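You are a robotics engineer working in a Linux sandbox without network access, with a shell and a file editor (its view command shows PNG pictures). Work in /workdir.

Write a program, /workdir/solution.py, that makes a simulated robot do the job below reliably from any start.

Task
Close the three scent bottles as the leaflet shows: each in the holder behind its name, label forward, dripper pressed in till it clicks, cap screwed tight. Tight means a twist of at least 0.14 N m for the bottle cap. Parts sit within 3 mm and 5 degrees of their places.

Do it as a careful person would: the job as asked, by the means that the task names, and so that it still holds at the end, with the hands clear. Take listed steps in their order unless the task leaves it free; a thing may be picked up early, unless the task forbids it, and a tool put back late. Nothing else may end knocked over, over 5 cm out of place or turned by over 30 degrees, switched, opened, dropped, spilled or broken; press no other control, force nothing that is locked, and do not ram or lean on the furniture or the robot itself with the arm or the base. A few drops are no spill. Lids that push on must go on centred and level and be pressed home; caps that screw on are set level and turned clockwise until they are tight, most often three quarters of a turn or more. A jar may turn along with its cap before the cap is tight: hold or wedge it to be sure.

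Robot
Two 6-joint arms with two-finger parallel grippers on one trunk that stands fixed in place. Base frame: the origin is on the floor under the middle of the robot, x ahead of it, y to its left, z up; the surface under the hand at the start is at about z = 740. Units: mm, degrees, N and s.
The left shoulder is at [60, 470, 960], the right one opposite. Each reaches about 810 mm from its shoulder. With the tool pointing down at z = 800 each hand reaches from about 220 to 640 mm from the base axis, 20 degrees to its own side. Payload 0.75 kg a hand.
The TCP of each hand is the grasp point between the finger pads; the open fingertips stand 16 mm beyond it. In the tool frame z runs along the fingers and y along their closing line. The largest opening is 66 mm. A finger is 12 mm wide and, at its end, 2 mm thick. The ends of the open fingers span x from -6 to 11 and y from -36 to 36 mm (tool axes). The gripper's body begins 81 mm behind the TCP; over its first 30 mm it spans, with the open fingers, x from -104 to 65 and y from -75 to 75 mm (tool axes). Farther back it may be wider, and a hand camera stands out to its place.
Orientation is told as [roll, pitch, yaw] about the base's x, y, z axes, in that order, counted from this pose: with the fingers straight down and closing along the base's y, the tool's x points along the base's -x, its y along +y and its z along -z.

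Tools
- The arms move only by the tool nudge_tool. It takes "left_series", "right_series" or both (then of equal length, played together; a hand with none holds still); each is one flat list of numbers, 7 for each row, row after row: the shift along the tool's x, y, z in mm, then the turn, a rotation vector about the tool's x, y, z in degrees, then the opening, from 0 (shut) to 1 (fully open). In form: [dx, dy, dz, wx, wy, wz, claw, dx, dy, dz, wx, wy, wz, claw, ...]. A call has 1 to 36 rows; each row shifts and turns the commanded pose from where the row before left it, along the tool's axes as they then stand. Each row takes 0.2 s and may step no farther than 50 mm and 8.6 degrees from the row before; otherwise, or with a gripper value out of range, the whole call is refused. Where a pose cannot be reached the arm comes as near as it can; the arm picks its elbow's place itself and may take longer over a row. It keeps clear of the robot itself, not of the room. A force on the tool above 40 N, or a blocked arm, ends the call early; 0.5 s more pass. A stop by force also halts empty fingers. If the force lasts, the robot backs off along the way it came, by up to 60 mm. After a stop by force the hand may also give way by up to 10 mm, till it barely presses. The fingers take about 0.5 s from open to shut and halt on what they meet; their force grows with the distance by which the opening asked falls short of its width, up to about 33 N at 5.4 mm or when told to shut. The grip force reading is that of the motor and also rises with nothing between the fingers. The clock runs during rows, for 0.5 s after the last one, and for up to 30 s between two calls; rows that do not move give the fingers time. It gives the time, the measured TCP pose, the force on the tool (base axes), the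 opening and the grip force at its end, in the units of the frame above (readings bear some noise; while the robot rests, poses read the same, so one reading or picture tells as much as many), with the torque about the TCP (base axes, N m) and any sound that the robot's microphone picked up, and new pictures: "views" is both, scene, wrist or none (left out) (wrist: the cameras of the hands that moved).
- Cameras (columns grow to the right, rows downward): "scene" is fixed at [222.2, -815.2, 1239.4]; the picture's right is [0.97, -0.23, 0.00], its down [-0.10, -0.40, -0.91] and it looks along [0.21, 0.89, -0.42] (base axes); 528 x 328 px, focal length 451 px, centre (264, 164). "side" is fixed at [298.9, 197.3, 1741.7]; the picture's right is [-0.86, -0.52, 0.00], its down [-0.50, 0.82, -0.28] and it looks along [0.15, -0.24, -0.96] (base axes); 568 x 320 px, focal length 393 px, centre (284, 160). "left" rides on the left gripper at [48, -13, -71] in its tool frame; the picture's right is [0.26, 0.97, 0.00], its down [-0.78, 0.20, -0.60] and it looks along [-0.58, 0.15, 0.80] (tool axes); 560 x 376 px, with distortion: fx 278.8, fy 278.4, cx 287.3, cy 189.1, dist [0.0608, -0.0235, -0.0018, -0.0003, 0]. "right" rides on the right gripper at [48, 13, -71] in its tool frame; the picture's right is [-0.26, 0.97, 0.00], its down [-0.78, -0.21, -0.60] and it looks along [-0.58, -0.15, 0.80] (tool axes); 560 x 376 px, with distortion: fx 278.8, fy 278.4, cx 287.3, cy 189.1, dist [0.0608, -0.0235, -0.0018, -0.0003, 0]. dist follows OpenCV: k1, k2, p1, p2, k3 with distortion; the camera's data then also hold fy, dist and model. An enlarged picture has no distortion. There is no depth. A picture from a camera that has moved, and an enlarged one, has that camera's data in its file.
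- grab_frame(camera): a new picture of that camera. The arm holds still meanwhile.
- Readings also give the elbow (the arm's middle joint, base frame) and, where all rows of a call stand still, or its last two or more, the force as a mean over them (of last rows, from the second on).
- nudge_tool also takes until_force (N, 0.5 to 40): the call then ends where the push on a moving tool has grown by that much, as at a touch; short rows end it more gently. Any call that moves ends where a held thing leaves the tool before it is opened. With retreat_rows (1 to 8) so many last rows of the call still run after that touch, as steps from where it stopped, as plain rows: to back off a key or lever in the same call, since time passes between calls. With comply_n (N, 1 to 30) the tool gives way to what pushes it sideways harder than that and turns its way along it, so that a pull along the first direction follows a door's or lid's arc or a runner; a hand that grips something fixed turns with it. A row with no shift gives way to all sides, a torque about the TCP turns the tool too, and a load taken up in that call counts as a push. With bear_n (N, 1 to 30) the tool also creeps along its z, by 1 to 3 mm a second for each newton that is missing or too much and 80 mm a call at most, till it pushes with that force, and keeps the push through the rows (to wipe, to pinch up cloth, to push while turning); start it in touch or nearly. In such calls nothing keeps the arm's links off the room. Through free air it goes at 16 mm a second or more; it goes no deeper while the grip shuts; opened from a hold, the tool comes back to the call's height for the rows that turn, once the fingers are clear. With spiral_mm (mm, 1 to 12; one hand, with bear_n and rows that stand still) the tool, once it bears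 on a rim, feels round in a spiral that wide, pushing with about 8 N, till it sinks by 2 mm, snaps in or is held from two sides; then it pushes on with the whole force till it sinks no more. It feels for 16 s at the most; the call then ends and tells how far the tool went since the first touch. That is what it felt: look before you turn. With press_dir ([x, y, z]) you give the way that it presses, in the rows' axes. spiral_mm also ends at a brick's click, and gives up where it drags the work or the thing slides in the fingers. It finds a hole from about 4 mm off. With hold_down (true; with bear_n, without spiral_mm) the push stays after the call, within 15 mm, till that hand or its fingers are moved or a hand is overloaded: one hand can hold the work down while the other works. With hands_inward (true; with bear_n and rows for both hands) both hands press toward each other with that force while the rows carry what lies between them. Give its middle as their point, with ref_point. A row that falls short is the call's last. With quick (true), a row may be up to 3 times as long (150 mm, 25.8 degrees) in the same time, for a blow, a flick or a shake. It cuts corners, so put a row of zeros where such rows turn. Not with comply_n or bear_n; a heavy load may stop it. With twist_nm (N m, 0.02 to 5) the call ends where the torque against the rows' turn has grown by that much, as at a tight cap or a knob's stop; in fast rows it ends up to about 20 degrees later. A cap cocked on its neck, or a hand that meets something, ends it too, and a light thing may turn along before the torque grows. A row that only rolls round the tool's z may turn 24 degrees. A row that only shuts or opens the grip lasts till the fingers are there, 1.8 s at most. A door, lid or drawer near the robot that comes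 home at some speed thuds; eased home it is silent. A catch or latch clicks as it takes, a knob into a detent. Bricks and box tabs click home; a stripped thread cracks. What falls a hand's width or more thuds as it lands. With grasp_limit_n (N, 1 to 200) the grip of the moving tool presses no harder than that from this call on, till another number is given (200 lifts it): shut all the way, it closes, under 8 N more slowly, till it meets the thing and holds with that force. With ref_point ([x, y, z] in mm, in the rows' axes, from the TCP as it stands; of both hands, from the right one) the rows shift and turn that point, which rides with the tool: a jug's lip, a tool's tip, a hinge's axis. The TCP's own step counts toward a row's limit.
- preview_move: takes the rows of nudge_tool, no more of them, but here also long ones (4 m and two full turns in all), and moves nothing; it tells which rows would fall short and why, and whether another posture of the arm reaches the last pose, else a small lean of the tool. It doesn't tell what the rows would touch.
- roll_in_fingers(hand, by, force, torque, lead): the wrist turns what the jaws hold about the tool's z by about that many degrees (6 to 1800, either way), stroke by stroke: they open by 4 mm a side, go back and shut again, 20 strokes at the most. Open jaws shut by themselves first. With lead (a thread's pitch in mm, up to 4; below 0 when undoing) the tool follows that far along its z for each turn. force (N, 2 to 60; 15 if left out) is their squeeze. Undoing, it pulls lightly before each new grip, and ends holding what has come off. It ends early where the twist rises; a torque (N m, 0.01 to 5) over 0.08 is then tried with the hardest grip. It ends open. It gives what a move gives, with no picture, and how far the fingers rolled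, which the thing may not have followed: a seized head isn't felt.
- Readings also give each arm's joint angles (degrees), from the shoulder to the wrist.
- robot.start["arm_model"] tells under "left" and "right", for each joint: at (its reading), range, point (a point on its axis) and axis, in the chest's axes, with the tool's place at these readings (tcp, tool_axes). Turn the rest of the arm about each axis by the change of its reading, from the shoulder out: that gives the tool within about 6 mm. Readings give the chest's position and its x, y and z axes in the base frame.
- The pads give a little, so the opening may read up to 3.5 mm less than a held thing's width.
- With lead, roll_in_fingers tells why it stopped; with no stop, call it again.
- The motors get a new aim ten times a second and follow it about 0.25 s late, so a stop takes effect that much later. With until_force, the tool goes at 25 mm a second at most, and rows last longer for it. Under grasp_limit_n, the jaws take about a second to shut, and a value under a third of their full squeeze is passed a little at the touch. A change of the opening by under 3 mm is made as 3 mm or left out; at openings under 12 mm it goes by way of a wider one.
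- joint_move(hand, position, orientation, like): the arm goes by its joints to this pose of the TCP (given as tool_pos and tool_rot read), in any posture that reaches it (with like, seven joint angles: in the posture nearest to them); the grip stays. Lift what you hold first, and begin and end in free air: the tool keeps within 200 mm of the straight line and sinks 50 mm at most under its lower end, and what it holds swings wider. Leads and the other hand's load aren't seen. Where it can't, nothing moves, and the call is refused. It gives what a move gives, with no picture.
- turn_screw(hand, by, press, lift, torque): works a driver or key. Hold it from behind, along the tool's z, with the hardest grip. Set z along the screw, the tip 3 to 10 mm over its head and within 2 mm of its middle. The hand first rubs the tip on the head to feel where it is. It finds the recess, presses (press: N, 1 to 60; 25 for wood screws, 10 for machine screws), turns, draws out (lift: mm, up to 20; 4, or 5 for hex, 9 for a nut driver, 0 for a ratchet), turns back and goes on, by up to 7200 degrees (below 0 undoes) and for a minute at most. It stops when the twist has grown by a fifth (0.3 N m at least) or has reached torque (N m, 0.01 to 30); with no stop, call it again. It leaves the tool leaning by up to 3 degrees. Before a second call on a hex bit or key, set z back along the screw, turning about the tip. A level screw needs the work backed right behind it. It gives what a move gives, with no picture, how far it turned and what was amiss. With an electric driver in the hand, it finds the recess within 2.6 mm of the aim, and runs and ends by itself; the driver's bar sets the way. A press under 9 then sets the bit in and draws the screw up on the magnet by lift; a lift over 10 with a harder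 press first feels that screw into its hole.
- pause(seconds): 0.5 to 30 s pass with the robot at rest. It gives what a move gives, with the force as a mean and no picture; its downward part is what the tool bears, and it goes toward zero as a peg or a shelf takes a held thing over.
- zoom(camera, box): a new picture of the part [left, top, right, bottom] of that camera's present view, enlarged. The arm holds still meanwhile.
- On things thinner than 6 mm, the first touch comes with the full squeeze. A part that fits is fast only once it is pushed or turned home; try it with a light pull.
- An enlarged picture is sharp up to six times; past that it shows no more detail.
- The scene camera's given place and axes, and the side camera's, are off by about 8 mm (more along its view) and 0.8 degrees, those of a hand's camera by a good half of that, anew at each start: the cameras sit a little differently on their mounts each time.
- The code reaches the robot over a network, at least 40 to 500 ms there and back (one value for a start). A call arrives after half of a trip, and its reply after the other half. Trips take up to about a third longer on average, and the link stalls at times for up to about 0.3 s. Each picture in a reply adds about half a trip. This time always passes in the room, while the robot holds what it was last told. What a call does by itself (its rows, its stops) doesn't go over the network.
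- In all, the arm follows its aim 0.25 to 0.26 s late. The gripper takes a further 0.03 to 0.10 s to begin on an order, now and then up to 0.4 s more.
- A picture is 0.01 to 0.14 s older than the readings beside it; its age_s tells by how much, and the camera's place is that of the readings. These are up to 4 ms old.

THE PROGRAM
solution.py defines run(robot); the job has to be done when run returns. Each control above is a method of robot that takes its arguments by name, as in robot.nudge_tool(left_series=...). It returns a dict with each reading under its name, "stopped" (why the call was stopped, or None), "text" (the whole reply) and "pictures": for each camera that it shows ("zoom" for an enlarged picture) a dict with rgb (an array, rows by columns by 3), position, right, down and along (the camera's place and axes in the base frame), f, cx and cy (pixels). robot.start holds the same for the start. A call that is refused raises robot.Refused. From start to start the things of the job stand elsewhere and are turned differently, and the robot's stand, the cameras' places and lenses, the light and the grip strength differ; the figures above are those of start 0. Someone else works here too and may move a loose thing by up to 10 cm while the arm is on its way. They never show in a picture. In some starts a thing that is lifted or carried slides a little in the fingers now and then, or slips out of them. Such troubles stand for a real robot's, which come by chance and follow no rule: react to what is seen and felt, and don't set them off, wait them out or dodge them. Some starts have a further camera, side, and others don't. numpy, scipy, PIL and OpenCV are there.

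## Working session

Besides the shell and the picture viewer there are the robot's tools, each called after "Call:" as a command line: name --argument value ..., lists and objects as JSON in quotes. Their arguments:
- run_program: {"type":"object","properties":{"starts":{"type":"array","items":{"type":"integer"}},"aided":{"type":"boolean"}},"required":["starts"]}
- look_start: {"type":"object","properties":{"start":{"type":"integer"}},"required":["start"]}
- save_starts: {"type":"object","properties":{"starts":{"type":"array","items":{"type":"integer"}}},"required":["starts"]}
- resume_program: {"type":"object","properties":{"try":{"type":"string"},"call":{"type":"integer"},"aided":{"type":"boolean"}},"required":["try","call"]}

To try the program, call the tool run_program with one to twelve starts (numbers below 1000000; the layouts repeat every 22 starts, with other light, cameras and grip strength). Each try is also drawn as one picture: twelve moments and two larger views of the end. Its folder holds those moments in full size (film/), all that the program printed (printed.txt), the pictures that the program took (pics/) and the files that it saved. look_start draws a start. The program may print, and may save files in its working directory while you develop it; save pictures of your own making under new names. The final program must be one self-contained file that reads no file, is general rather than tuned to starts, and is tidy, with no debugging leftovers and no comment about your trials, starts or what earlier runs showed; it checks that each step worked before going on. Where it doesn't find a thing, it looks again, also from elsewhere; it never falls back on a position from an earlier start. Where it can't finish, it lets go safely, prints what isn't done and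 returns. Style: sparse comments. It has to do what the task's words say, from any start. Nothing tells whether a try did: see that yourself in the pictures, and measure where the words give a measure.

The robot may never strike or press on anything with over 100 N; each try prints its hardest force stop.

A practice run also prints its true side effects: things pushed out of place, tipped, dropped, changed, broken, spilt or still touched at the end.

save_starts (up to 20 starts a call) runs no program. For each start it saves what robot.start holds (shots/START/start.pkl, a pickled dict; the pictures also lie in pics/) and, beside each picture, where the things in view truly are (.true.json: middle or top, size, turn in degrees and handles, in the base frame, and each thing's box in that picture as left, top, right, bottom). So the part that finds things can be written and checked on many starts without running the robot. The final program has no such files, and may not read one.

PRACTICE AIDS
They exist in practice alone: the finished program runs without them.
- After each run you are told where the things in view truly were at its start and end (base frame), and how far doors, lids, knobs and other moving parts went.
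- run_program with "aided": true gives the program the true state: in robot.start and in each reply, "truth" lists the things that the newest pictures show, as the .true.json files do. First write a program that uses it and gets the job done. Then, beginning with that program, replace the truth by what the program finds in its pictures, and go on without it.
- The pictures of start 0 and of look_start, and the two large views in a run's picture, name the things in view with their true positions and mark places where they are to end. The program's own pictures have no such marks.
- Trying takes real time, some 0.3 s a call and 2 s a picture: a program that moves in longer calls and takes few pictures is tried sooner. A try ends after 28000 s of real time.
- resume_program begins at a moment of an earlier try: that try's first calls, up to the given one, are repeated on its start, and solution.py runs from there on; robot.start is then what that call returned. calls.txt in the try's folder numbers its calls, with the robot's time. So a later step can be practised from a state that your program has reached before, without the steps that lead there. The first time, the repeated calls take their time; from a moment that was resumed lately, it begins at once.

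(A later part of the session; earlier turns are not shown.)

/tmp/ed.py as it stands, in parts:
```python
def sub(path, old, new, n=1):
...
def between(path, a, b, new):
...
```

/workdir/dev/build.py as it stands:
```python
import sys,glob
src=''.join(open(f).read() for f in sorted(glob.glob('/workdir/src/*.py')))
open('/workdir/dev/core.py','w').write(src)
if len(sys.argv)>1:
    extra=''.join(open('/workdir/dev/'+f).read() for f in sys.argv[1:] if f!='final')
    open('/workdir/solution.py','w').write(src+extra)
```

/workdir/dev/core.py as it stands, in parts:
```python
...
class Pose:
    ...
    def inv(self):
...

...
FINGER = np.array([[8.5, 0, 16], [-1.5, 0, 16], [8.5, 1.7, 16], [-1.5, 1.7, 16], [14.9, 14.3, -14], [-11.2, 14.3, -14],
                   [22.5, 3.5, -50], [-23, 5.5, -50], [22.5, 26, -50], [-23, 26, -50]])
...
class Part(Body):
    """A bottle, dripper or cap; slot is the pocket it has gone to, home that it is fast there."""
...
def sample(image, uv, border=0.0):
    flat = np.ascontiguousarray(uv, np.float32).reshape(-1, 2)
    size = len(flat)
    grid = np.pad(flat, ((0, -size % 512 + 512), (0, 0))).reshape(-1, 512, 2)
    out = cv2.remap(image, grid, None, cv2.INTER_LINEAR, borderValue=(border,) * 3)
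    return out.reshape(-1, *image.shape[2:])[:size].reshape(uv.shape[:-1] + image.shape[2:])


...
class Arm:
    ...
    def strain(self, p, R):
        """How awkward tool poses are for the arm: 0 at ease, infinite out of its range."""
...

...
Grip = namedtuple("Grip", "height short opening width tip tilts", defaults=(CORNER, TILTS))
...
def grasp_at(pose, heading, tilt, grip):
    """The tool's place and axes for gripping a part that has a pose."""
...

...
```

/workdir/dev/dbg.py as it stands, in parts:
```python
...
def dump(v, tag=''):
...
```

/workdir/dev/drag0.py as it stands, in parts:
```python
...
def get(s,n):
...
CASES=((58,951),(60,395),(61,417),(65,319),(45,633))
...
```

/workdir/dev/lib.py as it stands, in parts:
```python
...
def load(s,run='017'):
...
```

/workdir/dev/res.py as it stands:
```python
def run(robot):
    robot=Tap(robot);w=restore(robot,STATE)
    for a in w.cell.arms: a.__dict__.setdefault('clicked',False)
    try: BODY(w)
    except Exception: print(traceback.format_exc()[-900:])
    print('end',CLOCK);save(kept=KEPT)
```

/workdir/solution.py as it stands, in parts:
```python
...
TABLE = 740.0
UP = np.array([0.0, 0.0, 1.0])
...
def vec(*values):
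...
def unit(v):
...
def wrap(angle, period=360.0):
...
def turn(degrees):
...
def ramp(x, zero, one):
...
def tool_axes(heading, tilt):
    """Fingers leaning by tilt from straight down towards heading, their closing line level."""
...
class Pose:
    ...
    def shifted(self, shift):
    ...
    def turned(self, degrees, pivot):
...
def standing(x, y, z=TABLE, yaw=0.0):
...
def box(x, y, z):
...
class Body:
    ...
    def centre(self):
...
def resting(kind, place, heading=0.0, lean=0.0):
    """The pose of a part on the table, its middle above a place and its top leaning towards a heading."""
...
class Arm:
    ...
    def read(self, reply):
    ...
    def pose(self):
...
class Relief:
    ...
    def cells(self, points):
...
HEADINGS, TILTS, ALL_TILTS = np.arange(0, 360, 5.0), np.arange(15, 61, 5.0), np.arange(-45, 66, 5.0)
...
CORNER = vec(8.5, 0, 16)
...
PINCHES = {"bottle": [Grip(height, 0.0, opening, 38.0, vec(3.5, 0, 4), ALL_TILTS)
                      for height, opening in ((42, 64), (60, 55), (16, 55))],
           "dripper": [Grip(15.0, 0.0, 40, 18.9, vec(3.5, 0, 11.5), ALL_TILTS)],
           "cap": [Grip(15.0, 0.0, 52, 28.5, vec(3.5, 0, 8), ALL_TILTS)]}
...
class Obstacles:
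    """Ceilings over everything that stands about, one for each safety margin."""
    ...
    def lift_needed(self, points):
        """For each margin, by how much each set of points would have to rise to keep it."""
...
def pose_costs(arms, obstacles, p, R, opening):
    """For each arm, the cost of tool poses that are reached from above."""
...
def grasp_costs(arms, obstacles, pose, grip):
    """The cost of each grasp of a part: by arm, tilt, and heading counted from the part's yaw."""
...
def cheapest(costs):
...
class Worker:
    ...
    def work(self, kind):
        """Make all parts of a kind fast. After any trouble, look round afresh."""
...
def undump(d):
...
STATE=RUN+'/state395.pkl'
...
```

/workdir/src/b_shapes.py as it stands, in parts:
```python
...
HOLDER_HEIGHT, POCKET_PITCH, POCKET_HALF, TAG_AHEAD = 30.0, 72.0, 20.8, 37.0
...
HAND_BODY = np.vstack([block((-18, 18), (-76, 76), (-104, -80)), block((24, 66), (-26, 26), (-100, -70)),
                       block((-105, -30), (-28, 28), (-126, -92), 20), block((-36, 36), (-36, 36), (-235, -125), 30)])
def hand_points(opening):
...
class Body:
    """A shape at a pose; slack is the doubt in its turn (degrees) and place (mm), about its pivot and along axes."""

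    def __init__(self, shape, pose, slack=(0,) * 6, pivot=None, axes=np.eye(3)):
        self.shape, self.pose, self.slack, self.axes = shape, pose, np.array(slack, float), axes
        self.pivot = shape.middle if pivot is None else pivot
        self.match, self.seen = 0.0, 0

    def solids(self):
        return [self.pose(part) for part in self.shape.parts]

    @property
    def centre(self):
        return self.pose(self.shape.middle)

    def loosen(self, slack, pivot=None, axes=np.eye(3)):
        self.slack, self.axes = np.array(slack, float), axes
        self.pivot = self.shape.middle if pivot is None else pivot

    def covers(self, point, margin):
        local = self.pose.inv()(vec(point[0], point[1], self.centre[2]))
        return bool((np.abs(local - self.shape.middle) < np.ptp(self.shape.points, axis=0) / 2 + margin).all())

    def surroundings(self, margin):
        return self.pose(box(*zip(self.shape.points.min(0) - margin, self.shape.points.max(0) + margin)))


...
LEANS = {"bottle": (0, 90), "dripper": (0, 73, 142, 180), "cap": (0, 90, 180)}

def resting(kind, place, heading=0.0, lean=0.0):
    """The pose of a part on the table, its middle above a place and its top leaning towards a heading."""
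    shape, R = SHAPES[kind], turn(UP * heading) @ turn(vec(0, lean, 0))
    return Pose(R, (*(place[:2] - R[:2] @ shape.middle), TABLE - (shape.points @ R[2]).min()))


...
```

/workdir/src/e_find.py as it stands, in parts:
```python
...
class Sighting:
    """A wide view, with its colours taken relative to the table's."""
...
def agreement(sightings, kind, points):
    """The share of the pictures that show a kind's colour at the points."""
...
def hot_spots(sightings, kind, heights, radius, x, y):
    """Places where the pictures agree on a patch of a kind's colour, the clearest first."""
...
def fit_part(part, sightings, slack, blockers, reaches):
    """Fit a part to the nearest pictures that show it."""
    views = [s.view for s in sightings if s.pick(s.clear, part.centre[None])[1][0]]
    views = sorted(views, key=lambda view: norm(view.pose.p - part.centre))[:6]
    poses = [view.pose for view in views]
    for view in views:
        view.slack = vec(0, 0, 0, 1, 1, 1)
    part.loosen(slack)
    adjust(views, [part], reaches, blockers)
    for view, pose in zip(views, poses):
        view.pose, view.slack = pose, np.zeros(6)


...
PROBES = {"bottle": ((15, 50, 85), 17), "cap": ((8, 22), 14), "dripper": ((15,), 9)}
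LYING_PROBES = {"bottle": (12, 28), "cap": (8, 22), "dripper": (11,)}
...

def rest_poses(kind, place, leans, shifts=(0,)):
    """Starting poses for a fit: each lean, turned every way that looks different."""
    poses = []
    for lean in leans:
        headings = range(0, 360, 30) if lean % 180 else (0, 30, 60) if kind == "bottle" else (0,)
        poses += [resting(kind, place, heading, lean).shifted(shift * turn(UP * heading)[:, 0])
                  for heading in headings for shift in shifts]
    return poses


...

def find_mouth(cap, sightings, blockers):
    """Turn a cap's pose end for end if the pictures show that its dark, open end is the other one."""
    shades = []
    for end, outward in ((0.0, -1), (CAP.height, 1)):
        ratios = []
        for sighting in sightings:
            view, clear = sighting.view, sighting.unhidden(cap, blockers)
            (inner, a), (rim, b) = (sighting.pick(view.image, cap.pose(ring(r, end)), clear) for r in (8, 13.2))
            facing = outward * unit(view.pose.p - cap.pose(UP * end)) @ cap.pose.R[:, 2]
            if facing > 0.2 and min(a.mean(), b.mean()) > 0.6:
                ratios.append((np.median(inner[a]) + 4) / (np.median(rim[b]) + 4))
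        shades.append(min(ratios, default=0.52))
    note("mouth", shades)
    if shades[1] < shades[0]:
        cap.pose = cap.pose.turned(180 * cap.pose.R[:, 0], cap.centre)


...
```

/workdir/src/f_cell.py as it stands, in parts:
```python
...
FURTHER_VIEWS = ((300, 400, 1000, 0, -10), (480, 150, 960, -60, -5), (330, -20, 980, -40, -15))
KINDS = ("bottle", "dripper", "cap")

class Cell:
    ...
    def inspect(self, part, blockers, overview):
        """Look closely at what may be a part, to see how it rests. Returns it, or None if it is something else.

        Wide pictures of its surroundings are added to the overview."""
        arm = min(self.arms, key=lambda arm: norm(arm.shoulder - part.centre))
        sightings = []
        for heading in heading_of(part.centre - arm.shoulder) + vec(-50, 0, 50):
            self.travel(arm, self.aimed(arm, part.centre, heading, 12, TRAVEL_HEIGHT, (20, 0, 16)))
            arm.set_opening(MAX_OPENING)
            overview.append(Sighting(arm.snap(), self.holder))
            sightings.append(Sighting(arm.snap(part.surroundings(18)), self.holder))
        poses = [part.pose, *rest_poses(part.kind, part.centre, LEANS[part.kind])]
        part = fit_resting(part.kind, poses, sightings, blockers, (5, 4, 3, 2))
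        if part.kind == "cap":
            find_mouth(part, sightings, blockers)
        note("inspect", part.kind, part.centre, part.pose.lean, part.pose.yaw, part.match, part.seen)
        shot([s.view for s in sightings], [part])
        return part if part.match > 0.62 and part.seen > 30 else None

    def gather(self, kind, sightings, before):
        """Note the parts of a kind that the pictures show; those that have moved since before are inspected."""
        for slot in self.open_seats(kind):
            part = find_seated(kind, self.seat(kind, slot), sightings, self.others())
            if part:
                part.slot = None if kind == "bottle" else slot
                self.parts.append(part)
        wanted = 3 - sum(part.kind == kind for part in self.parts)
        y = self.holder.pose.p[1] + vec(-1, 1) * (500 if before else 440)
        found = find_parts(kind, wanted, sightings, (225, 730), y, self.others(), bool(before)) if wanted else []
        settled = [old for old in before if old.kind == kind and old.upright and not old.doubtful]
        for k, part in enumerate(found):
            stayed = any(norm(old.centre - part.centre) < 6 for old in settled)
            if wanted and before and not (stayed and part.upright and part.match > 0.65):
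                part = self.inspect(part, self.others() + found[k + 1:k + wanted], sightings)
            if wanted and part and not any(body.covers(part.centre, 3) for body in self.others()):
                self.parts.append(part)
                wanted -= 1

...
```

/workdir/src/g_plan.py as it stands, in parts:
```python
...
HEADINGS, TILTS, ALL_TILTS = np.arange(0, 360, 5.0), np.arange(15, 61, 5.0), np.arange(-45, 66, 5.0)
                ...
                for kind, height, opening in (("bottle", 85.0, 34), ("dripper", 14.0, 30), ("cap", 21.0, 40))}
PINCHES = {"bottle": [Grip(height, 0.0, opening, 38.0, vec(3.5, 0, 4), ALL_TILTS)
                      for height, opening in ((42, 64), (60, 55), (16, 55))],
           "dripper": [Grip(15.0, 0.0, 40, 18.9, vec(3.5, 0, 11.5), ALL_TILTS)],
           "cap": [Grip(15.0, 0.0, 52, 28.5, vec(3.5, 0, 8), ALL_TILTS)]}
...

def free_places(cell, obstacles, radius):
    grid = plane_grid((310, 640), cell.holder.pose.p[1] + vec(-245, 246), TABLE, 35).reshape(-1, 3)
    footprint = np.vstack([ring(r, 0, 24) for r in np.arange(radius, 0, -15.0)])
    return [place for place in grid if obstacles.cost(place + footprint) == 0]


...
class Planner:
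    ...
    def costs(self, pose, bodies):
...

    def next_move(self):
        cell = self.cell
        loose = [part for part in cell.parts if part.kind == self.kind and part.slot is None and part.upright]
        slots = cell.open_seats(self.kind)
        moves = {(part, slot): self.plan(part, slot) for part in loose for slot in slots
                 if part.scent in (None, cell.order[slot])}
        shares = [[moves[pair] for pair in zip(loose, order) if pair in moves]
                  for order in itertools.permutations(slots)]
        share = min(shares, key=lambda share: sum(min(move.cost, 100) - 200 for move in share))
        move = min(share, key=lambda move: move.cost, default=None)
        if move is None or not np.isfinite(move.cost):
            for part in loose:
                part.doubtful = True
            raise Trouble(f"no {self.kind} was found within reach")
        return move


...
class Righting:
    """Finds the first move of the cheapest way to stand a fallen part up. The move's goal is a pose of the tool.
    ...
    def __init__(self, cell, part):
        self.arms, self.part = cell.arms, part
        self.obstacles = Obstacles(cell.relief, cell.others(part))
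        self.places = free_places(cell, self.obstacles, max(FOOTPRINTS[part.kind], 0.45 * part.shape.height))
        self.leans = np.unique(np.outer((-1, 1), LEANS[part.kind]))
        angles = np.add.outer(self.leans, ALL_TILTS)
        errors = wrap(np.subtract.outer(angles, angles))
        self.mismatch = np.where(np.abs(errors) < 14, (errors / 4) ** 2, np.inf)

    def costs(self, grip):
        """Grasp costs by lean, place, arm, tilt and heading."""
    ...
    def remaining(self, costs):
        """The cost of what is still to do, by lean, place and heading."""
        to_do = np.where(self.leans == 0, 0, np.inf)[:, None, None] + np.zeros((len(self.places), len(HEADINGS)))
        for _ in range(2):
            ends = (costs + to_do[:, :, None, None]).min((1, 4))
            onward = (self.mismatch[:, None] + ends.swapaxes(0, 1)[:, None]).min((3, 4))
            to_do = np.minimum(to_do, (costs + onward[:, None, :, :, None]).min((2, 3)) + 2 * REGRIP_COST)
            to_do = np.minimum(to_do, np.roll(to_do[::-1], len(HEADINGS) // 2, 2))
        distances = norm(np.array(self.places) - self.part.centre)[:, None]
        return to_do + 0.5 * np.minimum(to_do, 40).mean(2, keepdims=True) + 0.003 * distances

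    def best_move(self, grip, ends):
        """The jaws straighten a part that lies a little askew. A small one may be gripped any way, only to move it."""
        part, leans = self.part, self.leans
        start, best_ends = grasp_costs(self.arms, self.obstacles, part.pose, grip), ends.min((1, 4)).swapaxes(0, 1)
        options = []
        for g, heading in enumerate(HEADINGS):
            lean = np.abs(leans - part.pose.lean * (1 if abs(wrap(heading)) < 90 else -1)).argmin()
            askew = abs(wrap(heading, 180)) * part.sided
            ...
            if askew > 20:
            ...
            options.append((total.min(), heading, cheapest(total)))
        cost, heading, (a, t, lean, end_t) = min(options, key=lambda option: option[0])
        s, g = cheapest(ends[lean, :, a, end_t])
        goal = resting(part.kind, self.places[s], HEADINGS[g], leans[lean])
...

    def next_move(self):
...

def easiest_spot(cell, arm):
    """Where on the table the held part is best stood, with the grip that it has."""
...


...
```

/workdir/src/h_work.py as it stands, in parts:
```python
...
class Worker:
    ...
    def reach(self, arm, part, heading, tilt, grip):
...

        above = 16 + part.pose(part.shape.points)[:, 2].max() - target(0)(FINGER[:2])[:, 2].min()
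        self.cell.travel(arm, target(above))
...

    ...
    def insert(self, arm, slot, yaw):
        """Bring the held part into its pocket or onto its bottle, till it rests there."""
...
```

Call:
resume_program --try "032_start60" --call 395 --aided true

```text
start 60: the program ran to its end; ended at 565 s after 51 calls; force stops 0; side effects: none; picture: runs/035_start60/film.png
truly, at the start (base frame, mm): spearmint scent bottle middle [564.0, 140.0, 788.0], turned -85.0 degrees; eucalyptus scent bottle middle [647.0, 159.0, 788.0], turned -87.0 degrees; rosemary scent bottle middle [427.0, 132.0, 788.0], turned -152.0 degrees; dripper middle [384.0, -13.0, 752.0], turned 106.0 degrees; bottle cap middle [438.0, -239.0, 755.0], turned 68.0 degrees; dripper middle [435.0, -106.0, 752.0], turned 67.0 degrees; bottle cap middle [519.0, -246.0, 755.0], turned 96.0 degrees; dripper middle [368.0, -175.0, 752.0], turned 114.0 degrees; bottle cap middle [608.0, -126.0, 755.0], turned 67.0 degrees
truly, at the end (base frame, mm): spearmint scent bottle middle [538.0, 42.0, 796.0], turned -90.0 degrees; eucalyptus scent bottle middle [640.0, 70.0, 760.0], turned 82.0 degrees; rosemary scent bottle middle [538.0, -102.0, 796.0], turned -90.0 degrees; dripper middle [384.0, -13.0, 752.0], turned 106.0 degrees; bottle cap middle [438.0, -239.0, 755.0], turned 68.0 degrees; dripper middle [435.0, -106.0, 752.0], turned 67.0 degrees; bottle cap middle [519.0, -246.0, 755.0], turned 96.0 degrees; dripper middle [368.0, -175.0, 752.0], turned 114.0 degrees; bottle cap middle [621.0, -203.0, 755.0], turned 52.0 degrees; notched rail middle [475.0, 355.0, 750.0], turned -90.0 degrees; foot cup middle [448.0, -410.0, 752.0], turned -86.0 degrees; scent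 bottle leaflet middle [806.0, -55.0, 873.0], turned -84.0 degrees; notched rail middle [423.0, 355.0, 750.0], turned -90.0 degrees; pattern screen middle [543.0, -395.0, 750.0], turned -96.0 degrees; guide lid middle [448.0, -640.0, 748.0], turned -95.0 degrees; square tube middle [618.0, -330.0, 790.0], turned -87.0 degrees
[647.74  61.9  760.29]
[646.4   62.82 762.36] 0.9886400785221898
above [([638.0, 73.0, 760.0], 82.0, 90)] [645.9  70.3 792.3] [0.9 0.3 3.7]
down 0.2 [([638.0, 73.0, 760.0], 122.0, 90)] [648.2  71.1 782.7] [ 1.6 -2.7  8. ]
None
F 7 to [646.  81. 782.] [([638.0, 73.0, 760.0], -44.0, 90)] [645.2  85.  782.8] [15.  -7.   0.5]
None
F 11 to [644.  91. 782.] [([638.0, 73.0, 760.0], -46.0, 90)] [642.7  96.  782.4] [12.5 -6.2  4.2]
None
F 15 to [642. 101. 782.] [([638.0, 73.0, 760.0], -43.0, 90)] [639.7 108.6 782.5] [11.  -4.5  9. ]
None
F 11 to [634. 107. 782.] [([639.0, 72.0, 760.0], -42.0, 90)] [630.4 114.2 776.9] [ 8.7 -2.5  2.6]
None
F 7 to [626. 113. 782.] [([640.0, 70.0, 760.0], 82.0, 90)] [619.3 119.5 764.4] [13.9 -6.5 -6.5]
up [([640.0, 70.0, 760.0], 82.0, 90)] [619.2 119.6 793.4] [12.2 -5.6 -8.2]
end [565.1, 446]
```

```bash
cd /workdir; cp bak/solution_v030_final.py solution.py
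cat > dev/swing1.py <<'E'
__name__='x'
exec(open('/workdir/dev/drag0.py').read())
def pinch_cost(arms,ob,pose):
    ok=np.abs(wrap(HEADINGS,180))<=15
    return min(grasp_costs(arms,ob,pose,g)[...,ok].min() for g in PINCHES['bottle'])
ENDS=((12,88,20),(88,12,11))
def swings(cell,part,angles=(-70,-50,-35,-20,20,35,50,70)):
    others,everything=Obstacles(cell.relief,cell.others(part)),Obstacles(cell.relief,cell.others())
    tilt,heading=np.meshgrid(np.arange(10,71,5.),HEADINGS,indexing='ij');R=tool_axes(heading,tilt);out=[]
    foot=box((-12,12),(-12,12),(8,37,66,84))
    for (at,about,r) in ENDS:
      for sign in (-1,1):
        pivot,end=part.pose(UP*about),part.pose(UP*at);side=sign*unit(np.cross(UP,end-pivot))
        for depth,gap in itertools.product((10,22),(12,20,30)):
            first=end-side*(r+gap)+UP*(r-depth);c0=pose_costs(cell.arms,everything,first-R@CORNER,R,0)
            if not np.isfinite(c0).any(): continue
            for angle in angles:
                if angle*sign<0: continue
                goal=part.pose.turned(UP*angle,pivot)
                if (others.lift_needed(goal(foot)*vec(1,1,0)+UP*(part.centre[2]-5))[0]>0): continue
                last=Pose().turned(UP*angle,pivot)(first+side*(gap-3))
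                c=np.maximum(c0,np.max([pose_costs(cell.arms,others,p-R@CORNER,R,0) for p in ((first+last)/2,last)],0))
                if np.isfinite(c).any(): out.append((c.min(),goal,at,angle,depth,gap,cheapest(c)))
    return out,others
def solve(cell,part):
    ob=Obstacles(cell.relief,cell.others(part))
    if np.isfinite(pinch_cost(cell.arms,ob,part.pose)): return 0,None
    out,ob=swings(cell,part);memo={}
    best=(np.inf,None)
    for o in out:
        if o[2:4] not in memo: memo[o[2:4]]=pinch_cost(cell.arms,ob,o[1])
        if o[0]+memo[o[2:4]]<best[0]: best=(o[0]+memo[o[2:4]],(round(o[0],1),round(float(memo[o[2:4]]),1))+o[2:])
    return (1 if best[1] else 2 if out else 3),best[1]
if sys.argv[1:]==['cases']:
    for s,n in CASES:
        cell=get(s,n);part=[p for p in cell.parts if not p.upright and p.kind=='bottle'][0];t=time.time()
        print(s,solve(cell,part),round(time.time()-t,1))
elif sys.argv[1:]:
    rng=np.random.default_rng(1)
    for s,n in CASES[int(sys.argv[1])::2]:
      cell=get(s,n);part=[p for p in cell.parts if not p.upright and p.kind=='bottle'][0];allp=list(cell.parts)
      for keepn in (2,0):
        cell.parts=[p for p in allp if keepn or not p.home];ob=Obstacles(cell.relief,cell.others(part));res=[]
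        while len(res)<25:
            part.pose=resting('bottle',vec(rng.uniform(590,680),cell.holder.pose.p[1]+rng.uniform(-150,200),0),rng.uniform(0,360),90)
            i,j=np.moveaxis(ob.cells(part.pose(box((-16,0,16),(-16,0,16),(4,20,37,54,70,90)))),-1,0)
            if (ob.ceilings[i,j,0]>TABLE+5).any(): continue
            res.append(solve(cell,part)[0])
        print(s,'seated',keepn,'pinch/swing/swing-no-pinch/nothing',np.bincount(res,minlength=4),flush=True)
E
export OMP_NUM_THREADS=1 OPENBLAS_NUM_THREADS=1
python3 dev/swing1.py cases | sed 's/np.float64//g;s/np.int64//g'; (timeout 500 python3 dev/swing1.py 0 > /tmp/a.txt 2>&1 & timeout 500 python3 dev/swing1.py 1 > /tmp/b.txt 2>&1; wait); cat /tmp/a.txt /tmp/b.txt
```

```text
58 (2, None) 0.7
60 (2, None) 0.4
61 (3, None) 0.2
65 (3, None) 0.2
45 (3, None) 0.5
58 seated 2 pinch/swing/swing-no-pinch/nothing [8 3 5 9]
58 seated 0 pinch/swing/swing-no-pinch/nothing [9 7 6 3]
61 seated 2 pinch/swing/swing-no-pinch/nothing [11  0  2 12]
61 seated 0 pinch/swing/swing-no-pinch/nothing [14  4  6  1]
45 seated 2 pinch/swing/swing-no-pinch/nothing [ 6  4  5 10]
45 seated 0 pinch/swing/swing-no-pinch/nothing [9 6 7 3]
60 seated 2 pinch/swing/swing-no-pinch/nothing [6 4 7 8]
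60 seated 0 pinch/swing/swing-no-pinch/nothing [ 9  6 10  0]
65 seated 2 pinch/swing/swing-no-pinch/nothing [ 9  0  3 13]
65 seated 0 pinch/swing/swing-no-pinch/nothing [14  2  4  5]
```

```bash
cd /workdir; cat > /tmp/t.py <<'E'
__name__='x'
exec(open('/workdir/dev/drag0.py').read())
T=np.arange(20,76,5.)
for s,n in CASES:
    cell=get(s,n);part=[p for p in cell.parts if not p.upright and p.kind=='bottle'][0]
    ob=Obstacles(cell.relief,cell.others(part));a=0 if s in (58,60) else 1;arm=cell.arms[a]
    print(s,part.centre.round(),round(part.pose.yaw))
    for name,g in (('end',Grip(14,0,56,38,vec(3.5,0,8),T)),('end hi',Grip(14,0,56,38,vec(3.5,0,14),T)),('mid',Grip(40,0,60,38,vec(3.5,0,12),T)),('neck',Grip(89,0,36,20,vec(3.5,0,10),T))):
        tilt,h=np.meshgrid(T,HEADINGS+part.pose.yaw,indexing='ij');p,R=grasp_at(part.pose,h,tilt,g)
        ask=np.abs(wrap(HEADINGS,180))
        st=np.maximum(arm.strain(p,R),arm.strain(p+30*UP,R));c=grasp_costs(cell.arms,ob,part.pose,g)[a]
        f=lambda c:(ask[np.isfinite(c).any(0)].min() if np.isfinite(c).any() else None)
        k=f(c);print('   ',name,'reach askew',f(st),'all',k,'' if k is None else (c[:,ask==k].min().round(1),T[c[:,ask==k].min(1).argmin()]))
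E
python3 /tmp/t.py | sed 's/np.float64//g;s/np.float32//g'
```

```text
58 [643.  41. 760.] -90
    end reach askew 20.0 all 20.0 ((7.8), (55.0))
    end hi reach askew 20.0 all 20.0 ((4.7), (55.0))
    mid reach askew 25.0 all 25.0 ((13.0), (50.0))
    neck reach askew 50.0 all None 
60 [648.  62. 760.] -98
    end reach askew 30.0 all 30.0 ((7.3), (55.0))
    end hi reach askew 30.0 all 30.0 ((5.4), (55.0))
    mid reach askew 30.0 all 30.0 ((10.3), (55.0))
    neck reach askew 40.0 all None 
61 [667. -97. 760.] 84
    end reach askew 15.0 all 35.0 ((6.4), (40.0))
    end hi reach askew 15.0 all 30.0 ((6.4), (45.0))
    mid reach askew 20.0 all 45.0 ((10.5), (35.0))
    neck reach askew 35.0 all None 
65 [655. -69. 761.] -68
    end reach askew 50.0 all None 
    end hi reach askew 50.0 all None 
    mid reach askew 50.0 all None 
    neck reach askew 50.0 all None 
45 [ 640. -162.  759.] 106
    end reach askew 25.0 all None 
    end hi reach askew 25.0 all 70.0 ((6.1), (45.0))
    mid reach askew 25.0 all None 
    neck reach askew 25.0 all None 
```

```bash
cd /workdir; cat > dev/swing2.py <<'E'
import sys
argv=sys.argv;sys.argv=['']
exec(open('/workdir/dev/swing1.py').read())
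T=np.arange(-45,66,5.)
INNER=np.vstack([np.linspace(FINGER[a],FINGER[b],12) for a,b in ((0,6),(1,7))]+[np.linspace(FINGER[0],FINGER[1],3)])
def fouls(part,pose,grip):
    tilt,h=np.meshgrid(grip.tilts,HEADINGS+pose.yaw,indexing='ij');p,R=grasp_at(pose,h,tilt,grip)
    pts=np.vstack([(INNER+vec(0,grip.opening/2,0))*vec(1,s,1) for s in (-1,1)])@np.swapaxes(R,-1,-2)+p[...,None,:]
    pts[...,2]=np.maximum(pts[...,2],pose(UP*grip.height)[2])
    loc=pose.inv()(pts)
    return np.any([((loc@pl[:,:3].T+pl[:,3]).max(-1)<2).any(-1) for pl in part.shape.planes],0)
G={'mid':Grip(42,0,64,38,vec(3.5,0,4),T),'60':Grip(60,0,55,38,vec(3.5,0,4),T),'16':Grip(16,0,55,38,vec(3.5,0,4),T),
   'e66':Grip(16,0,66,38,vec(3.5,0,13),T),'e54':Grip(14,0,54,38,vec(3.5,0,13),T),'t66':Grip(58,0,66,38,vec(3.5,0,13),T),'neck':Grip(89,0,38,20,vec(3.5,0,12),T)}
ask=np.abs(wrap(HEADINGS,180))
P0=resting('bottle',vec(0,0,0),0,90);F={k:fouls(Part('bottle',P0),P0,g)|(ask>35) for k,g in G.items()}
def each(arms,ob,pose):
    out={}
    for k,g in G.items():
        c=grasp_costs(arms,ob,pose,g);out[k]=np.where(F[k],np.inf,c).min()
        if k in ('mid','60','16'): out['old'+k]=c[...,ask<=20].min()
    return out
pinch_cost=lambda arms,ob,pose:min(v for k,v in each(arms,ob,pose).items() if 'old' not in k)
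if argv[1]=='cases':
    for k in G: print(k,{int(t):[int(ask[~F[k][i]&(np.abs(wrap(HEADINGS-d))<90)].max(initial=-1)) for d in (0,180)] for i,t in enumerate(T) if t in (0,30,55)})
    for s,n in CASES:
        cell=get(s,n);part=[p for p in cell.parts if not p.upright and p.kind=='bottle'][0];ob=Obstacles(cell.relief,cell.others(part))
        print(s,{k:round(float(v),1) for k,v in each(cell.arms,ob,part.pose).items() if v<99},solve(cell,part))
else:
    rng=np.random.default_rng(1);rows={0:[],2:[]}
    for s,n in CASES[int(argv[1])::2]:
      cell=get(s,n);part=[p for p in cell.parts if not p.upright and p.kind=='bottle'][0];allp=list(cell.parts)
      for keepn in (2,0):
        cell.parts=[p for p in allp if keepn or not p.home];ob=Obstacles(cell.relief,cell.others(part));k=0
        while k<30:
            part.pose=resting('bottle',vec(rng.uniform(590,680),cell.holder.pose.p[1]+rng.uniform(-150,200),0),rng.uniform(0,360),90)
            i,j=np.moveaxis(ob.cells(part.pose(box((-16,0,16),(-16,0,16),(4,20,37,54,70,90)))),-1,0)
            if (ob.ceilings[i,j,0]>TABLE+5).any(): continue
            e=each(cell.arms,ob,part.pose);e['swing']=0 if solve(cell,part)[0]<2 else np.inf;rows[keepn].append(e);k+=1
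    pickle.dump(rows,open(f'/tmp/sw{argv[1]}.pkl','wb'))
E
export OMP_NUM_THREADS=1 OPENBLAS_NUM_THREADS=1
python3 dev/swing2.py cases | sed 's/np.float64//g;s/np.int64//g'; (timeout 520 python3 dev/swing2.py 0 & timeout 520 python3 dev/swing2.py 1; wait); python3 - <<'E'
import pickle,numpy as np
A,B=[pickle.load(open(f'/tmp/sw{i}.pkl','rb')) for i in (0,1)]
for n in (0,2):
    R=A[n]+B[n];f=lambda *ks:round(np.mean([any(np.isfinite(r[k]) for k in ks) for r in R]),2)
    print(n,len(R),'old',f('oldmid','old60','old16'),'geo',f('mid','60','16'),'+e66',f('mid','60','16','e66'),'+e54',f('mid','60','16','e66','e54'),'+t66',f('mid','60','16','e66','e54','t66'),'+neck',f('mid','60','16','e66','e54','t66','neck'),'no t66',f('mid','60','16','e66','e54','neck'),'min set',f('mid','60','e66','e54','neck'),'+swing',f('swing'))
E
```

```text
mid {0: [30, 30], 30: [20, 25], 55: [20, 25]}
60 {0: [20, 20], 30: [15, 20], 55: [5, 15]}
16 {0: [20, 20], 30: [20, 15], 55: [15, 5]}
e66 {0: [35, 35], 30: [35, 20], 55: [35, 15]}
e54 {0: [20, 20], 30: [25, 10], 55: [25, 5]}
t66 {0: [35, 35], 30: [20, 35], 55: [15, 35]}
neck {0: [10, 5], 30: [-1, 15], 55: [-1, 15]}
58 {'e66': 3.8, 'e54': 3.8} (0, None)
60 {'e66': 3.7} (0, None)
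61 {'e66': 6.5, 'e54': 8.3} (0, None)
65 {} (3, None)
45 {} (3, None)
0 150 old 0.42 geo 0.42 +e66 0.48 +e54 0.49 +t66 0.59 +neck 0.63 no t66 0.55 min set 0.55 +swing 0.81
2 150 old 0.36 geo 0.35 +e66 0.4 +e54 0.4 +t66 0.43 +neck 0.45 no t66 0.43 min set 0.43 +swing 0.51
```

```bash
cd /workdir; mkdir -p bak/v035 && cp -r src bak/v035/; python3 - <<'E'
import sys;sys.path.insert(0,'dev')
from ed import *
sub('src/b_shapes.py','''def resting(kind, place, heading=0.0, lean=0.0):
    """The pose of a part on the table, its middle above a place and its top leaning towards a heading."""''','''def resting(kind, place, heading=0.0, lean=0.0, ground=TABLE):
    """The pose of a part on the ground, its middle above a place and its top leaning towards a heading."""''')
sub('src/b_shapes.py','TABLE - (shape.points @ R[2]).min()))','ground - (shape.points @ R[2]).min()))')
sub('src/b_shapes.py','''    def loosen(self''','''    @property
    def heights(self):
        return self.pose(self.shape.points)[:, 2]

    def loosen(self''')
sub('src/h_work.py','part.pose(part.shape.points)[:, 2].max()','part.heights.max()')

sub('src/e_find.py','    part.loosen(slack)\n','    part.loosen(slack, axes=turn(UP * part.pose.yaw))\n')
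between('src/e_find.py','def rest_poses','def find_mouth','''def rest_poses(kind, place, leans, ground=TABLE, shifts=(0,)):
    """Starting poses for a fit: each lean, turned every way that looks different."""
    poses = []
    for lean in leans:
        headings = range(0, 360, 30) if lean % 180 else (0, 30, 60) if kind == "bottle" else (0,)
        poses += [resting(kind, place, heading, lean, ground).shifted(shift * turn(UP * heading)[:, 0])
                  for heading in headings for shift in shifts]
    return poses


def fit_resting(kind, poses, sightings, blockers, coarse, tipping=0):
    """The part that fits best, of those started from some poses; tipping is the doubt in their lean."""
    tried = [Part(kind, pose) for pose in poses]
    for count, turning, doubt, reaches in ((len(tried), 15, 8, coarse), (6, 15, 8, coarse), (3, 5, 3, (2, 1.5, 1))):
        tried = tried[:count]
        for part in tried:
            slack = (0, tipping, turning * part.sided, doubt, doubt, 1 + tipping / 2)
            fit_part(part, sightings, slack, blockers, reaches)
        tried.sort(key=lambda part: -part.match)
    return tried[0]


def find_parts(kind, count, sightings, x, y, holder, known, fallen):
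    """What may be parts of a kind, apart from the known ones, the likeliest first.

    If any may have fallen, they are also sought lying, and on top of the holder."""
    heights, radius = PROBES[kind]
    found = []

    def spots(heights, taken, rise=0.0):
        return [spot for spot in hot_spots(sightings, kind, np.add(heights, rise), radius, x, y)
                if holder.covers(spot, radius / 2) == (rise > 0) and not any(b.covers(spot, radius / 2) for b in taken)]

    def add(poses, blockers, rank):
        part = fit_resting(kind, poses, sightings, [holder] + blockers, radius * vec(0.6, 0.4, 0.25, 0.2))
        part.match *= ramp(agreement(sightings, kind, part.pose(np.outer(heights, UP))).mean(), 0.2, 0.5)
        part.match -= 0.04 * max(rank + 1 - count, 0)
        found.append(part)

    guesses = [Part(kind, standing(*spot)) for spot in spots(heights, known)[:count + 4]]
    for rank, guess in enumerate(guesses):
        later = guesses[rank + 1:count] if kind == "bottle" and not fallen else []
        add(rest_poses(kind, guess.pose.p, (0,)), known + found + later, rank)
    for rise, lean in ((0, LEANS[kind][1]), (HOLDER_HEIGHT, 0), (HOLDER_HEIGHT, LEANS[kind][1])) if fallen else ():
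        sure = [part for part in found if part.match > 0.7]
        shifts = (-36, -12, 12, 36) if lean and kind == "bottle" else (0,)
        places = spots(LYING_PROBES[kind] if lean else heights, known + sure, rise) if len(sure) < count else []
        for rank, spot in enumerate(places[:2 * (count - len(sure)) + 2]):
            add(rest_poses(kind, spot, (lean,), TABLE + rise, shifts), known + sure, rank)
    best = []
    for part in sorted(found, key=lambda part: -part.match):
        if part.match > (0.3 if fallen else 0.45) and not any(b.covers(part.centre, radius / 2) for b in known + best):
            best.append(part)
    note(kind, *[f"{p.centre.round()}{p.pose.lean:.0f}:{p.match:.2f}" + "!" * (p not in best) for p in found])
    return best


''')
sub('src/f_cell.py','''        poses = [part.pose, *rest_poses(part.kind, part.centre, LEANS[part.kind])]
        part = fit_resting(part.kind, poses, sightings, blockers, (5, 4, 3, 2))
''','''        poses = [part.pose, *rest_poses(part.kind, part.centre, LEANS[part.kind], part.heights.min())]
        part = fit_resting(part.kind, poses, sightings, blockers, (5, 4, 3, 2))
        if part.kind == "bottle" and part.match < 0.8:
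            poses = [part.pose, *rest_poses(part.kind, part.centre, PROPPED_LEANS, TABLE + 5)]
            propped = fit_resting(part.kind, poses, sightings, blockers, (7, 5, 3, 2), 12)
            note("propped", propped.centre, propped.pose.lean, propped.match, "against", part.match)
            part = propped if propped.match > part.match + 0.07 else part
''')
sub('src/f_cell.py','KINDS = ("bottle", "dripper", "cap")','KINDS, PROPPED_LEANS = ("bottle", "dripper", "cap"), (20, 45, 70, 110, 135)')
sub('src/f_cell.py','''        found = find_parts(kind, wanted, sightings, (225, 730), y, self.others(), bool(before)) if wanted else []''','''        found = wanted and find_parts(kind, wanted, sightings, (225, 730), y, self.holder, self.parts, bool(before))''')
sub('src/f_cell.py','enumerate(found):','enumerate(found or ()):')
sub('src/f_cell.py','not any(body.covers(part.centre, 3) for body in self.others())','not any(other.covers(part.centre, 3) for other in self.parts)')

between('src/g_plan.py','PINCHES = {','           "dripper": [Grip(15.0','''PINCHES = {"bottle": [Grip(height, 0.0, opening, 38.0, vec(3.5, 0, depth), ALL_TILTS) for height, opening, depth in
                      ((42, 64, 4), (60, 55, 4), (16, 55, 4), (16, 66, 13), (58, 66, 13), (14, 54, 13), (89, 38, 12))],
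''')
sub('src/g_plan.py','''def free_places(''','''def fouls(part, grip):
    """Which grasps, by tilt and heading, would bring the open fingers down on a lying part itself."""
    tilt, heading = np.meshgrid(grip.tilts, HEADINGS + part.pose.yaw, indexing="ij")
    p, R = grasp_at(part.pose, heading, tilt, grip)
    points = hand_points(grip.opening)[:-len(HAND_BODY)] @ np.swapaxes(R, -1, -2) + p[..., None, :]
    points[..., 2] = np.maximum(points[..., 2], part.pose(UP * grip.height)[2])
    local = part.pose.inv()(points)
    return np.any([(local @ planes[:, :3].T + planes[:, 3]).max(-1).min(-1) < 1.5 for planes in part.shape.planes], 0)


def free_places(''')
sub('src/g_plan.py','''        angles = np.add.outer(self.leans, ALL_TILTS)
        errors = wrap(np.subtract.outer(angles, angles))
        self.mismatch = np.where(np.abs(errors) < 14, (errors / 4) ** 2, np.inf)
''','''
    def mismatch(self, lean):
        """How badly a part, taken at a lean, comes to rest: by the hand's tilt, and by the lean and tilt at the end."""
        errors = wrap(np.subtract.outer(np.add.outer(lean, ALL_TILTS), np.add.outer(self.leans, ALL_TILTS)))
        return np.where(np.abs(errors) < 14, (errors / 4) ** 2, np.inf)
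''')
sub('src/g_plan.py','(self.mismatch[:, None] + ends','(self.mismatch(self.leans)[:, None] + ends')
between('src/g_plan.py','    def best_move(self, grip, ends):','        cost, heading, (a, t, lean, end_t)','''    def best_move(self, grip, start, ends):
        """The jaws straighten a part that lies askew. A small one may be gripped any way, only to move it."""
        part, leans = self.part, self.leans
        best_ends, options = ends.min((1, 4)).swapaxes(0, 1), []
        for g, heading in enumerate(HEADINGS):
            lean = part.pose.lean * (1 if abs(wrap(heading)) < 90 else -1)
            askew = abs(wrap(heading, 180)) * part.sided
            total = start[:, :, g, None, None] + self.mismatch(lean) + best_ends[:, None] + min(askew / 6, 4) ** 2
            if askew > 20:
                total[:, :, np.abs(leans - lean) > 30] = np.inf
            options.append((total.min(), heading, cheapest(total)))
''')
between('src/g_plan.py','''    def next_move(self):
        to_do = None''','def easiest_spot','''    def next_move(self):
        part, to_do = self.part, None
        for grip in PINCHES[part.kind] if self.places else ():
            start = grasp_costs(self.arms, self.obstacles, part.pose, grip)
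            if part.kind == "bottle":
                start[:, fouls(part, grip) | (np.abs(wrap(HEADINGS, 180)) > 35)] = np.inf
            if np.isfinite(start).any():
                to_do = self.remaining(self.costs(PINCHES[part.kind][0])) if to_do is None else to_do
                move = self.best_move(grip, start, self.costs(grip) + to_do[:, :, None, None])
                if np.isfinite(move.cost):
                    return move
        return None


''')
E
python3 dev/build.py >/dev/null; cp bak/solution_v030_final.py solution.py
cat > /tmp/t.py <<'E'
__name__='x'
exec(open('/workdir/dev/drag0.py').read())
note=print
P=Part('bottle',resting('bottle',vec(0,0,0),0,90));ask=np.abs(wrap(HEADINGS,180))
for g in PINCHES['bottle']:
    F=fouls(P,g)|(ask>35);print(g.height,g.opening,{int(t):[int(ask[~F[i]&(np.abs(wrap(HEADINGS-d))<90)].max(initial=-1)) for d in (0,180)] for i,t in enumerate(ALL_TILTS) if t in (0,30,55)})
for s,n in CASES:
    cell=get(s,n);part=[p for p in cell.parts if not p.upright and p.kind=='bottle'][0];t=time.time()
    m=Righting(cell,part).next_move();print(s,m is not None,round(time.time()-t,1))
for s,n in ((56,429),(64,561)):
    cell=get(s,n);L=pickle.load(open(f'/workdir/runs/032_start{s}/log.pkl','rb'))
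    S=[Sighting(undump(d),cell.holder) for d in L['kept'][-1]][:14];known=[p for p in cell.parts if p.home];t=time.time()
    print([(t['centre'],t['tilt']) for t in [r[2]['truth'] for r in L['rec'] if r[2].get('truth')][-9] if 'scent' in t['name']],cell.holder.pose.p)
    find_parts('bottle',3-len(known),S,(225,730),cell.holder.pose.p[1]+vec(-500,500),cell.holder,known,True);print(time.time()-t)
E
python3 /tmp/t.py | sed 's/np.float64//g;s/np.float32//g'
```

```text
42 64 {0: [30, 30], 30: [25, 30], 55: [20, 25]}
60 55 {0: [25, 25], 30: [15, 20], 55: [10, 15]}
16 55 {0: [25, 25], 30: [20, 15], 55: [15, 10]}
16 66 {0: [35, 35], 30: [35, 25], 55: [35, 15]}
58 66 {0: [35, 35], 30: [25, 35], 55: [15, 35]}
14 54 {0: [20, 25], 30: [25, 15], 55: [25, 5]}
89 38 {0: [15, 10], 30: [0, 15], 55: [-1, 15]}
righting bottle [643.41  41.16 760.34] 89.99999999999999 -89.63489990865027 cost 36.13664638237524 16 left 20.0 55.0 -> [380.   110.62 740.  ] 210.0 55.0 90
58 True 12.9
righting bottle [647.74  61.9  760.29] 89.99999999999999 -98.26488961516311 cost 37.74506197216482 16 left 35.0 50.0 -> [380.   101.01 740.  ] 205.0 50.0 90
60 True 12.8
righting bottle [667.07 -97.05 760.23] 89.99999999999999 83.84169034324458 cost 40.7353458425107 16 right 325.0 45.0 -> [380.   107.26 740.  ] 35.0 45.0 90
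61 True 14.4
65 False 3.7
45 False 3.4
[([551.0, 28.0, 790.0], 90), ([538.0, -30.0, 796.0], 0), ([525.0, -93.0, 818.0], 0)] [540.63 -35.39 740.  ]
bottle [ 528. -399.  783.]0:0.21! [ 523. -433.  754.]90:0.08! [526. -99. 819.]0:0.76 [538.  42. 813.]0:0.25! [531.  33. 821.]0:0.25! [554.  22. 790.]90:0.89 [554.  22. 790.]90:0.89!
17.855989933013916
[([538.0, -8.0, 796.0], 0), ([538.0, -79.0, 796.0], 0), ([526.0, -160.0, 790.0], 90)] [542.24 -84.02 740.  ]
bottle [ 532. -447.  784.]0:0.14! [ 521. -476.  754.]90:0.14! [ 526. -138.  815.]0:0.32! [ 530. -180.  816.]0:0.19! [ 529. -164.  790.]90:0.75
13.15937876701355
```

```bash
cd /workdir; cat > dev/r1.py <<'E'
POINTS=(('032_start60',395),('032_start58',951),('032_start61',417),('032_start56',429),('032_start64',561))
def pick(robot):
    def at(run,n): return float(open(f'/workdir/runs/{run}/calls.txt').read().split('\n')[n-1].split()[1])
    run,n=min(POINTS,key=lambda p:abs(at(*p)-robot.start['time_s']));return f'/workdir/runs/{run}/state{n}.pkl'
_run=run
def run(robot):
    global STATE;STATE=pick(robot);_run(robot)
def BODY(w):
    w.work('bottle');print('bottles home',sum(p.home for p in w.cell.parts))
E
python3 dev/build.py dbg.py res.py r1.py
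```

```text
(no output)
```

Call:
resume_program --try "032_start60" --call 395 --aided true

```text
start 60: the program ran to its end; ended at 1212 s after 417 calls; force stops 0; side effects: none; picture: runs/036_start60/film.png
truly, at the start (base frame, mm): spearmint scent bottle middle [564.0, 140.0, 788.0], turned -85.0 degrees; eucalyptus scent bottle middle [647.0, 159.0, 788.0], turned -87.0 degrees; rosemary scent bottle middle [427.0, 132.0, 788.0], turned -152.0 degrees; dripper middle [384.0, -13.0, 752.0], turned 106.0 degrees; bottle cap middle [438.0, -239.0, 755.0], turned 68.0 degrees; dripper middle [435.0, -106.0, 752.0], turned 67.0 degrees; bottle cap middle [519.0, -246.0, 755.0], turned 96.0 degrees; dripper middle [368.0, -175.0, 752.0], turned 114.0 degrees; bottle cap middle [608.0, -126.0, 755.0], turned 67.0 degrees
truly, at the end (base frame, mm): spearmint scent bottle middle [538.0, 42.0, 796.0], turned -90.0 degrees; eucalyptus scent bottle middle [538.0, -30.0, 796.0], turned -89.0 degrees; rosemary scent bottle middle [538.0, -102.0, 796.0], turned -90.0 degrees; dripper middle [384.0, -13.0, 752.0], turned 106.0 degrees; bottle cap middle [438.0, -239.0, 755.0], turned 68.0 degrees; dripper middle [435.0, -106.0, 752.0], turned 67.0 degrees; bottle cap middle [519.0, -246.0, 755.0], turned 96.0 degrees; dripper middle [368.0, -175.0, 752.0], turned 114.0 degrees; bottle cap middle [621.0, -203.0, 755.0], turned 52.0 degrees; scent bottle leaflet middle [806.0, -55.0, 873.0], turned -84.0 degrees; notched rail middle [423.0, 355.0, 750.0], turned -90.0 degrees; light slat middle [448.0, 478.0, 749.0], turned 0.0 degrees; light slat middle [448.0, 526.0, 749.0], turned 0.0 degrees; notched rail middle [475.0, 355.0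, 750.0], turned -90.0 degrees; dark slat middle [448.0, 574.0, 749.0], turned 0.0 degrees; square tube middle [618.0, -330.0, 790.0], turned -87.0 degrees
Looking again: a bottle is not where it was
bottles home 3
end [1211.9, 812]
```

Call:
resume_program --try "032_start56" --call 429 --aided true

```text
start 56: the program ran to its end; ended at 1226 s after 400 calls; force stops 0; side effects: none; picture: runs/037_start56/film.png
truly, at the start (base frame, mm): spearmint scent bottle middle [421.0, 64.0, 788.0], turned -174.0 degrees; eucalyptus scent bottle middle [597.0, 208.0, 788.0], turned 153.0 degrees; rosemary scent bottle middle [406.0, 182.0, 788.0], turned 78.0 degrees; dripper middle [455.0, -75.0, 752.0], turned 80.0 degrees; bottle cap middle [599.0, -139.0, 755.0], turned 68.0 degrees; dripper middle [341.0, -97.0, 752.0], turned 160.0 degrees; bottle cap middle [535.0, -197.0, 755.0], turned -107.0 degrees; dripper middle [423.0, -222.0, 752.0], turned -28.0 degrees; bottle cap middle [645.0, -210.0, 755.0], turned 100.0 degrees; foot cup middle [448.0, -410.0, 752.0], turned -86.0 degrees; square tube middle [618.0, -330.0, 790.0], turned -87.0 degrees; notched rail middle [423.0, 355.0, 750.0], turned -90.0 degrees; pattern screen middle [543.0, -395.0, 750.0], turned -96.0 degrees
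truly, at the end (base frame, mm): spearmint scent bottle middle [538.0, 42.0, 796.0], turned -90.0 degrees; eucalyptus scent bottle middle [538.0, -30.0, 796.0], turned -92.0 degrees; rosemary scent bottle middle [538.0, -102.0, 796.0], turned -90.0 degrees; dripper middle [455.0, -75.0, 752.0], turned 80.0 degrees; bottle cap middle [622.0, -134.0, 755.0], turned 93.0 degrees; dripper middle [341.0, -97.0, 752.0], turned 160.0 degrees; bottle cap middle [535.0, -197.0, 755.0], turned -107.0 degrees; dripper middle [423.0, -222.0, 752.0], turned -28.0 degrees; bottle cap middle [645.0, -210.0, 755.0], turned 100.0 degrees; scent bottle leaflet middle [798.0, -8.0, 873.0], turned -87.0 degrees; foot cup middle [448.0, -410.0, 752.0], turned -86.0 degrees; pattern screen middle [543.0, -395.0, 750.0], turned -96.0 degrees; notched rail middle [475.0, 355.0, 750.0], turned -90.0 degrees; guide lid middle [448.0, -640.0, 748.0], turned -95.0 degrees; notched rail middle [423.0, 355.0, 750.0], turned -90.0 degrees; square tube middle [618.0, -330.0, 790.0], turned -87.0 degrees
bottles home 3
end [1226.0, 829]
```

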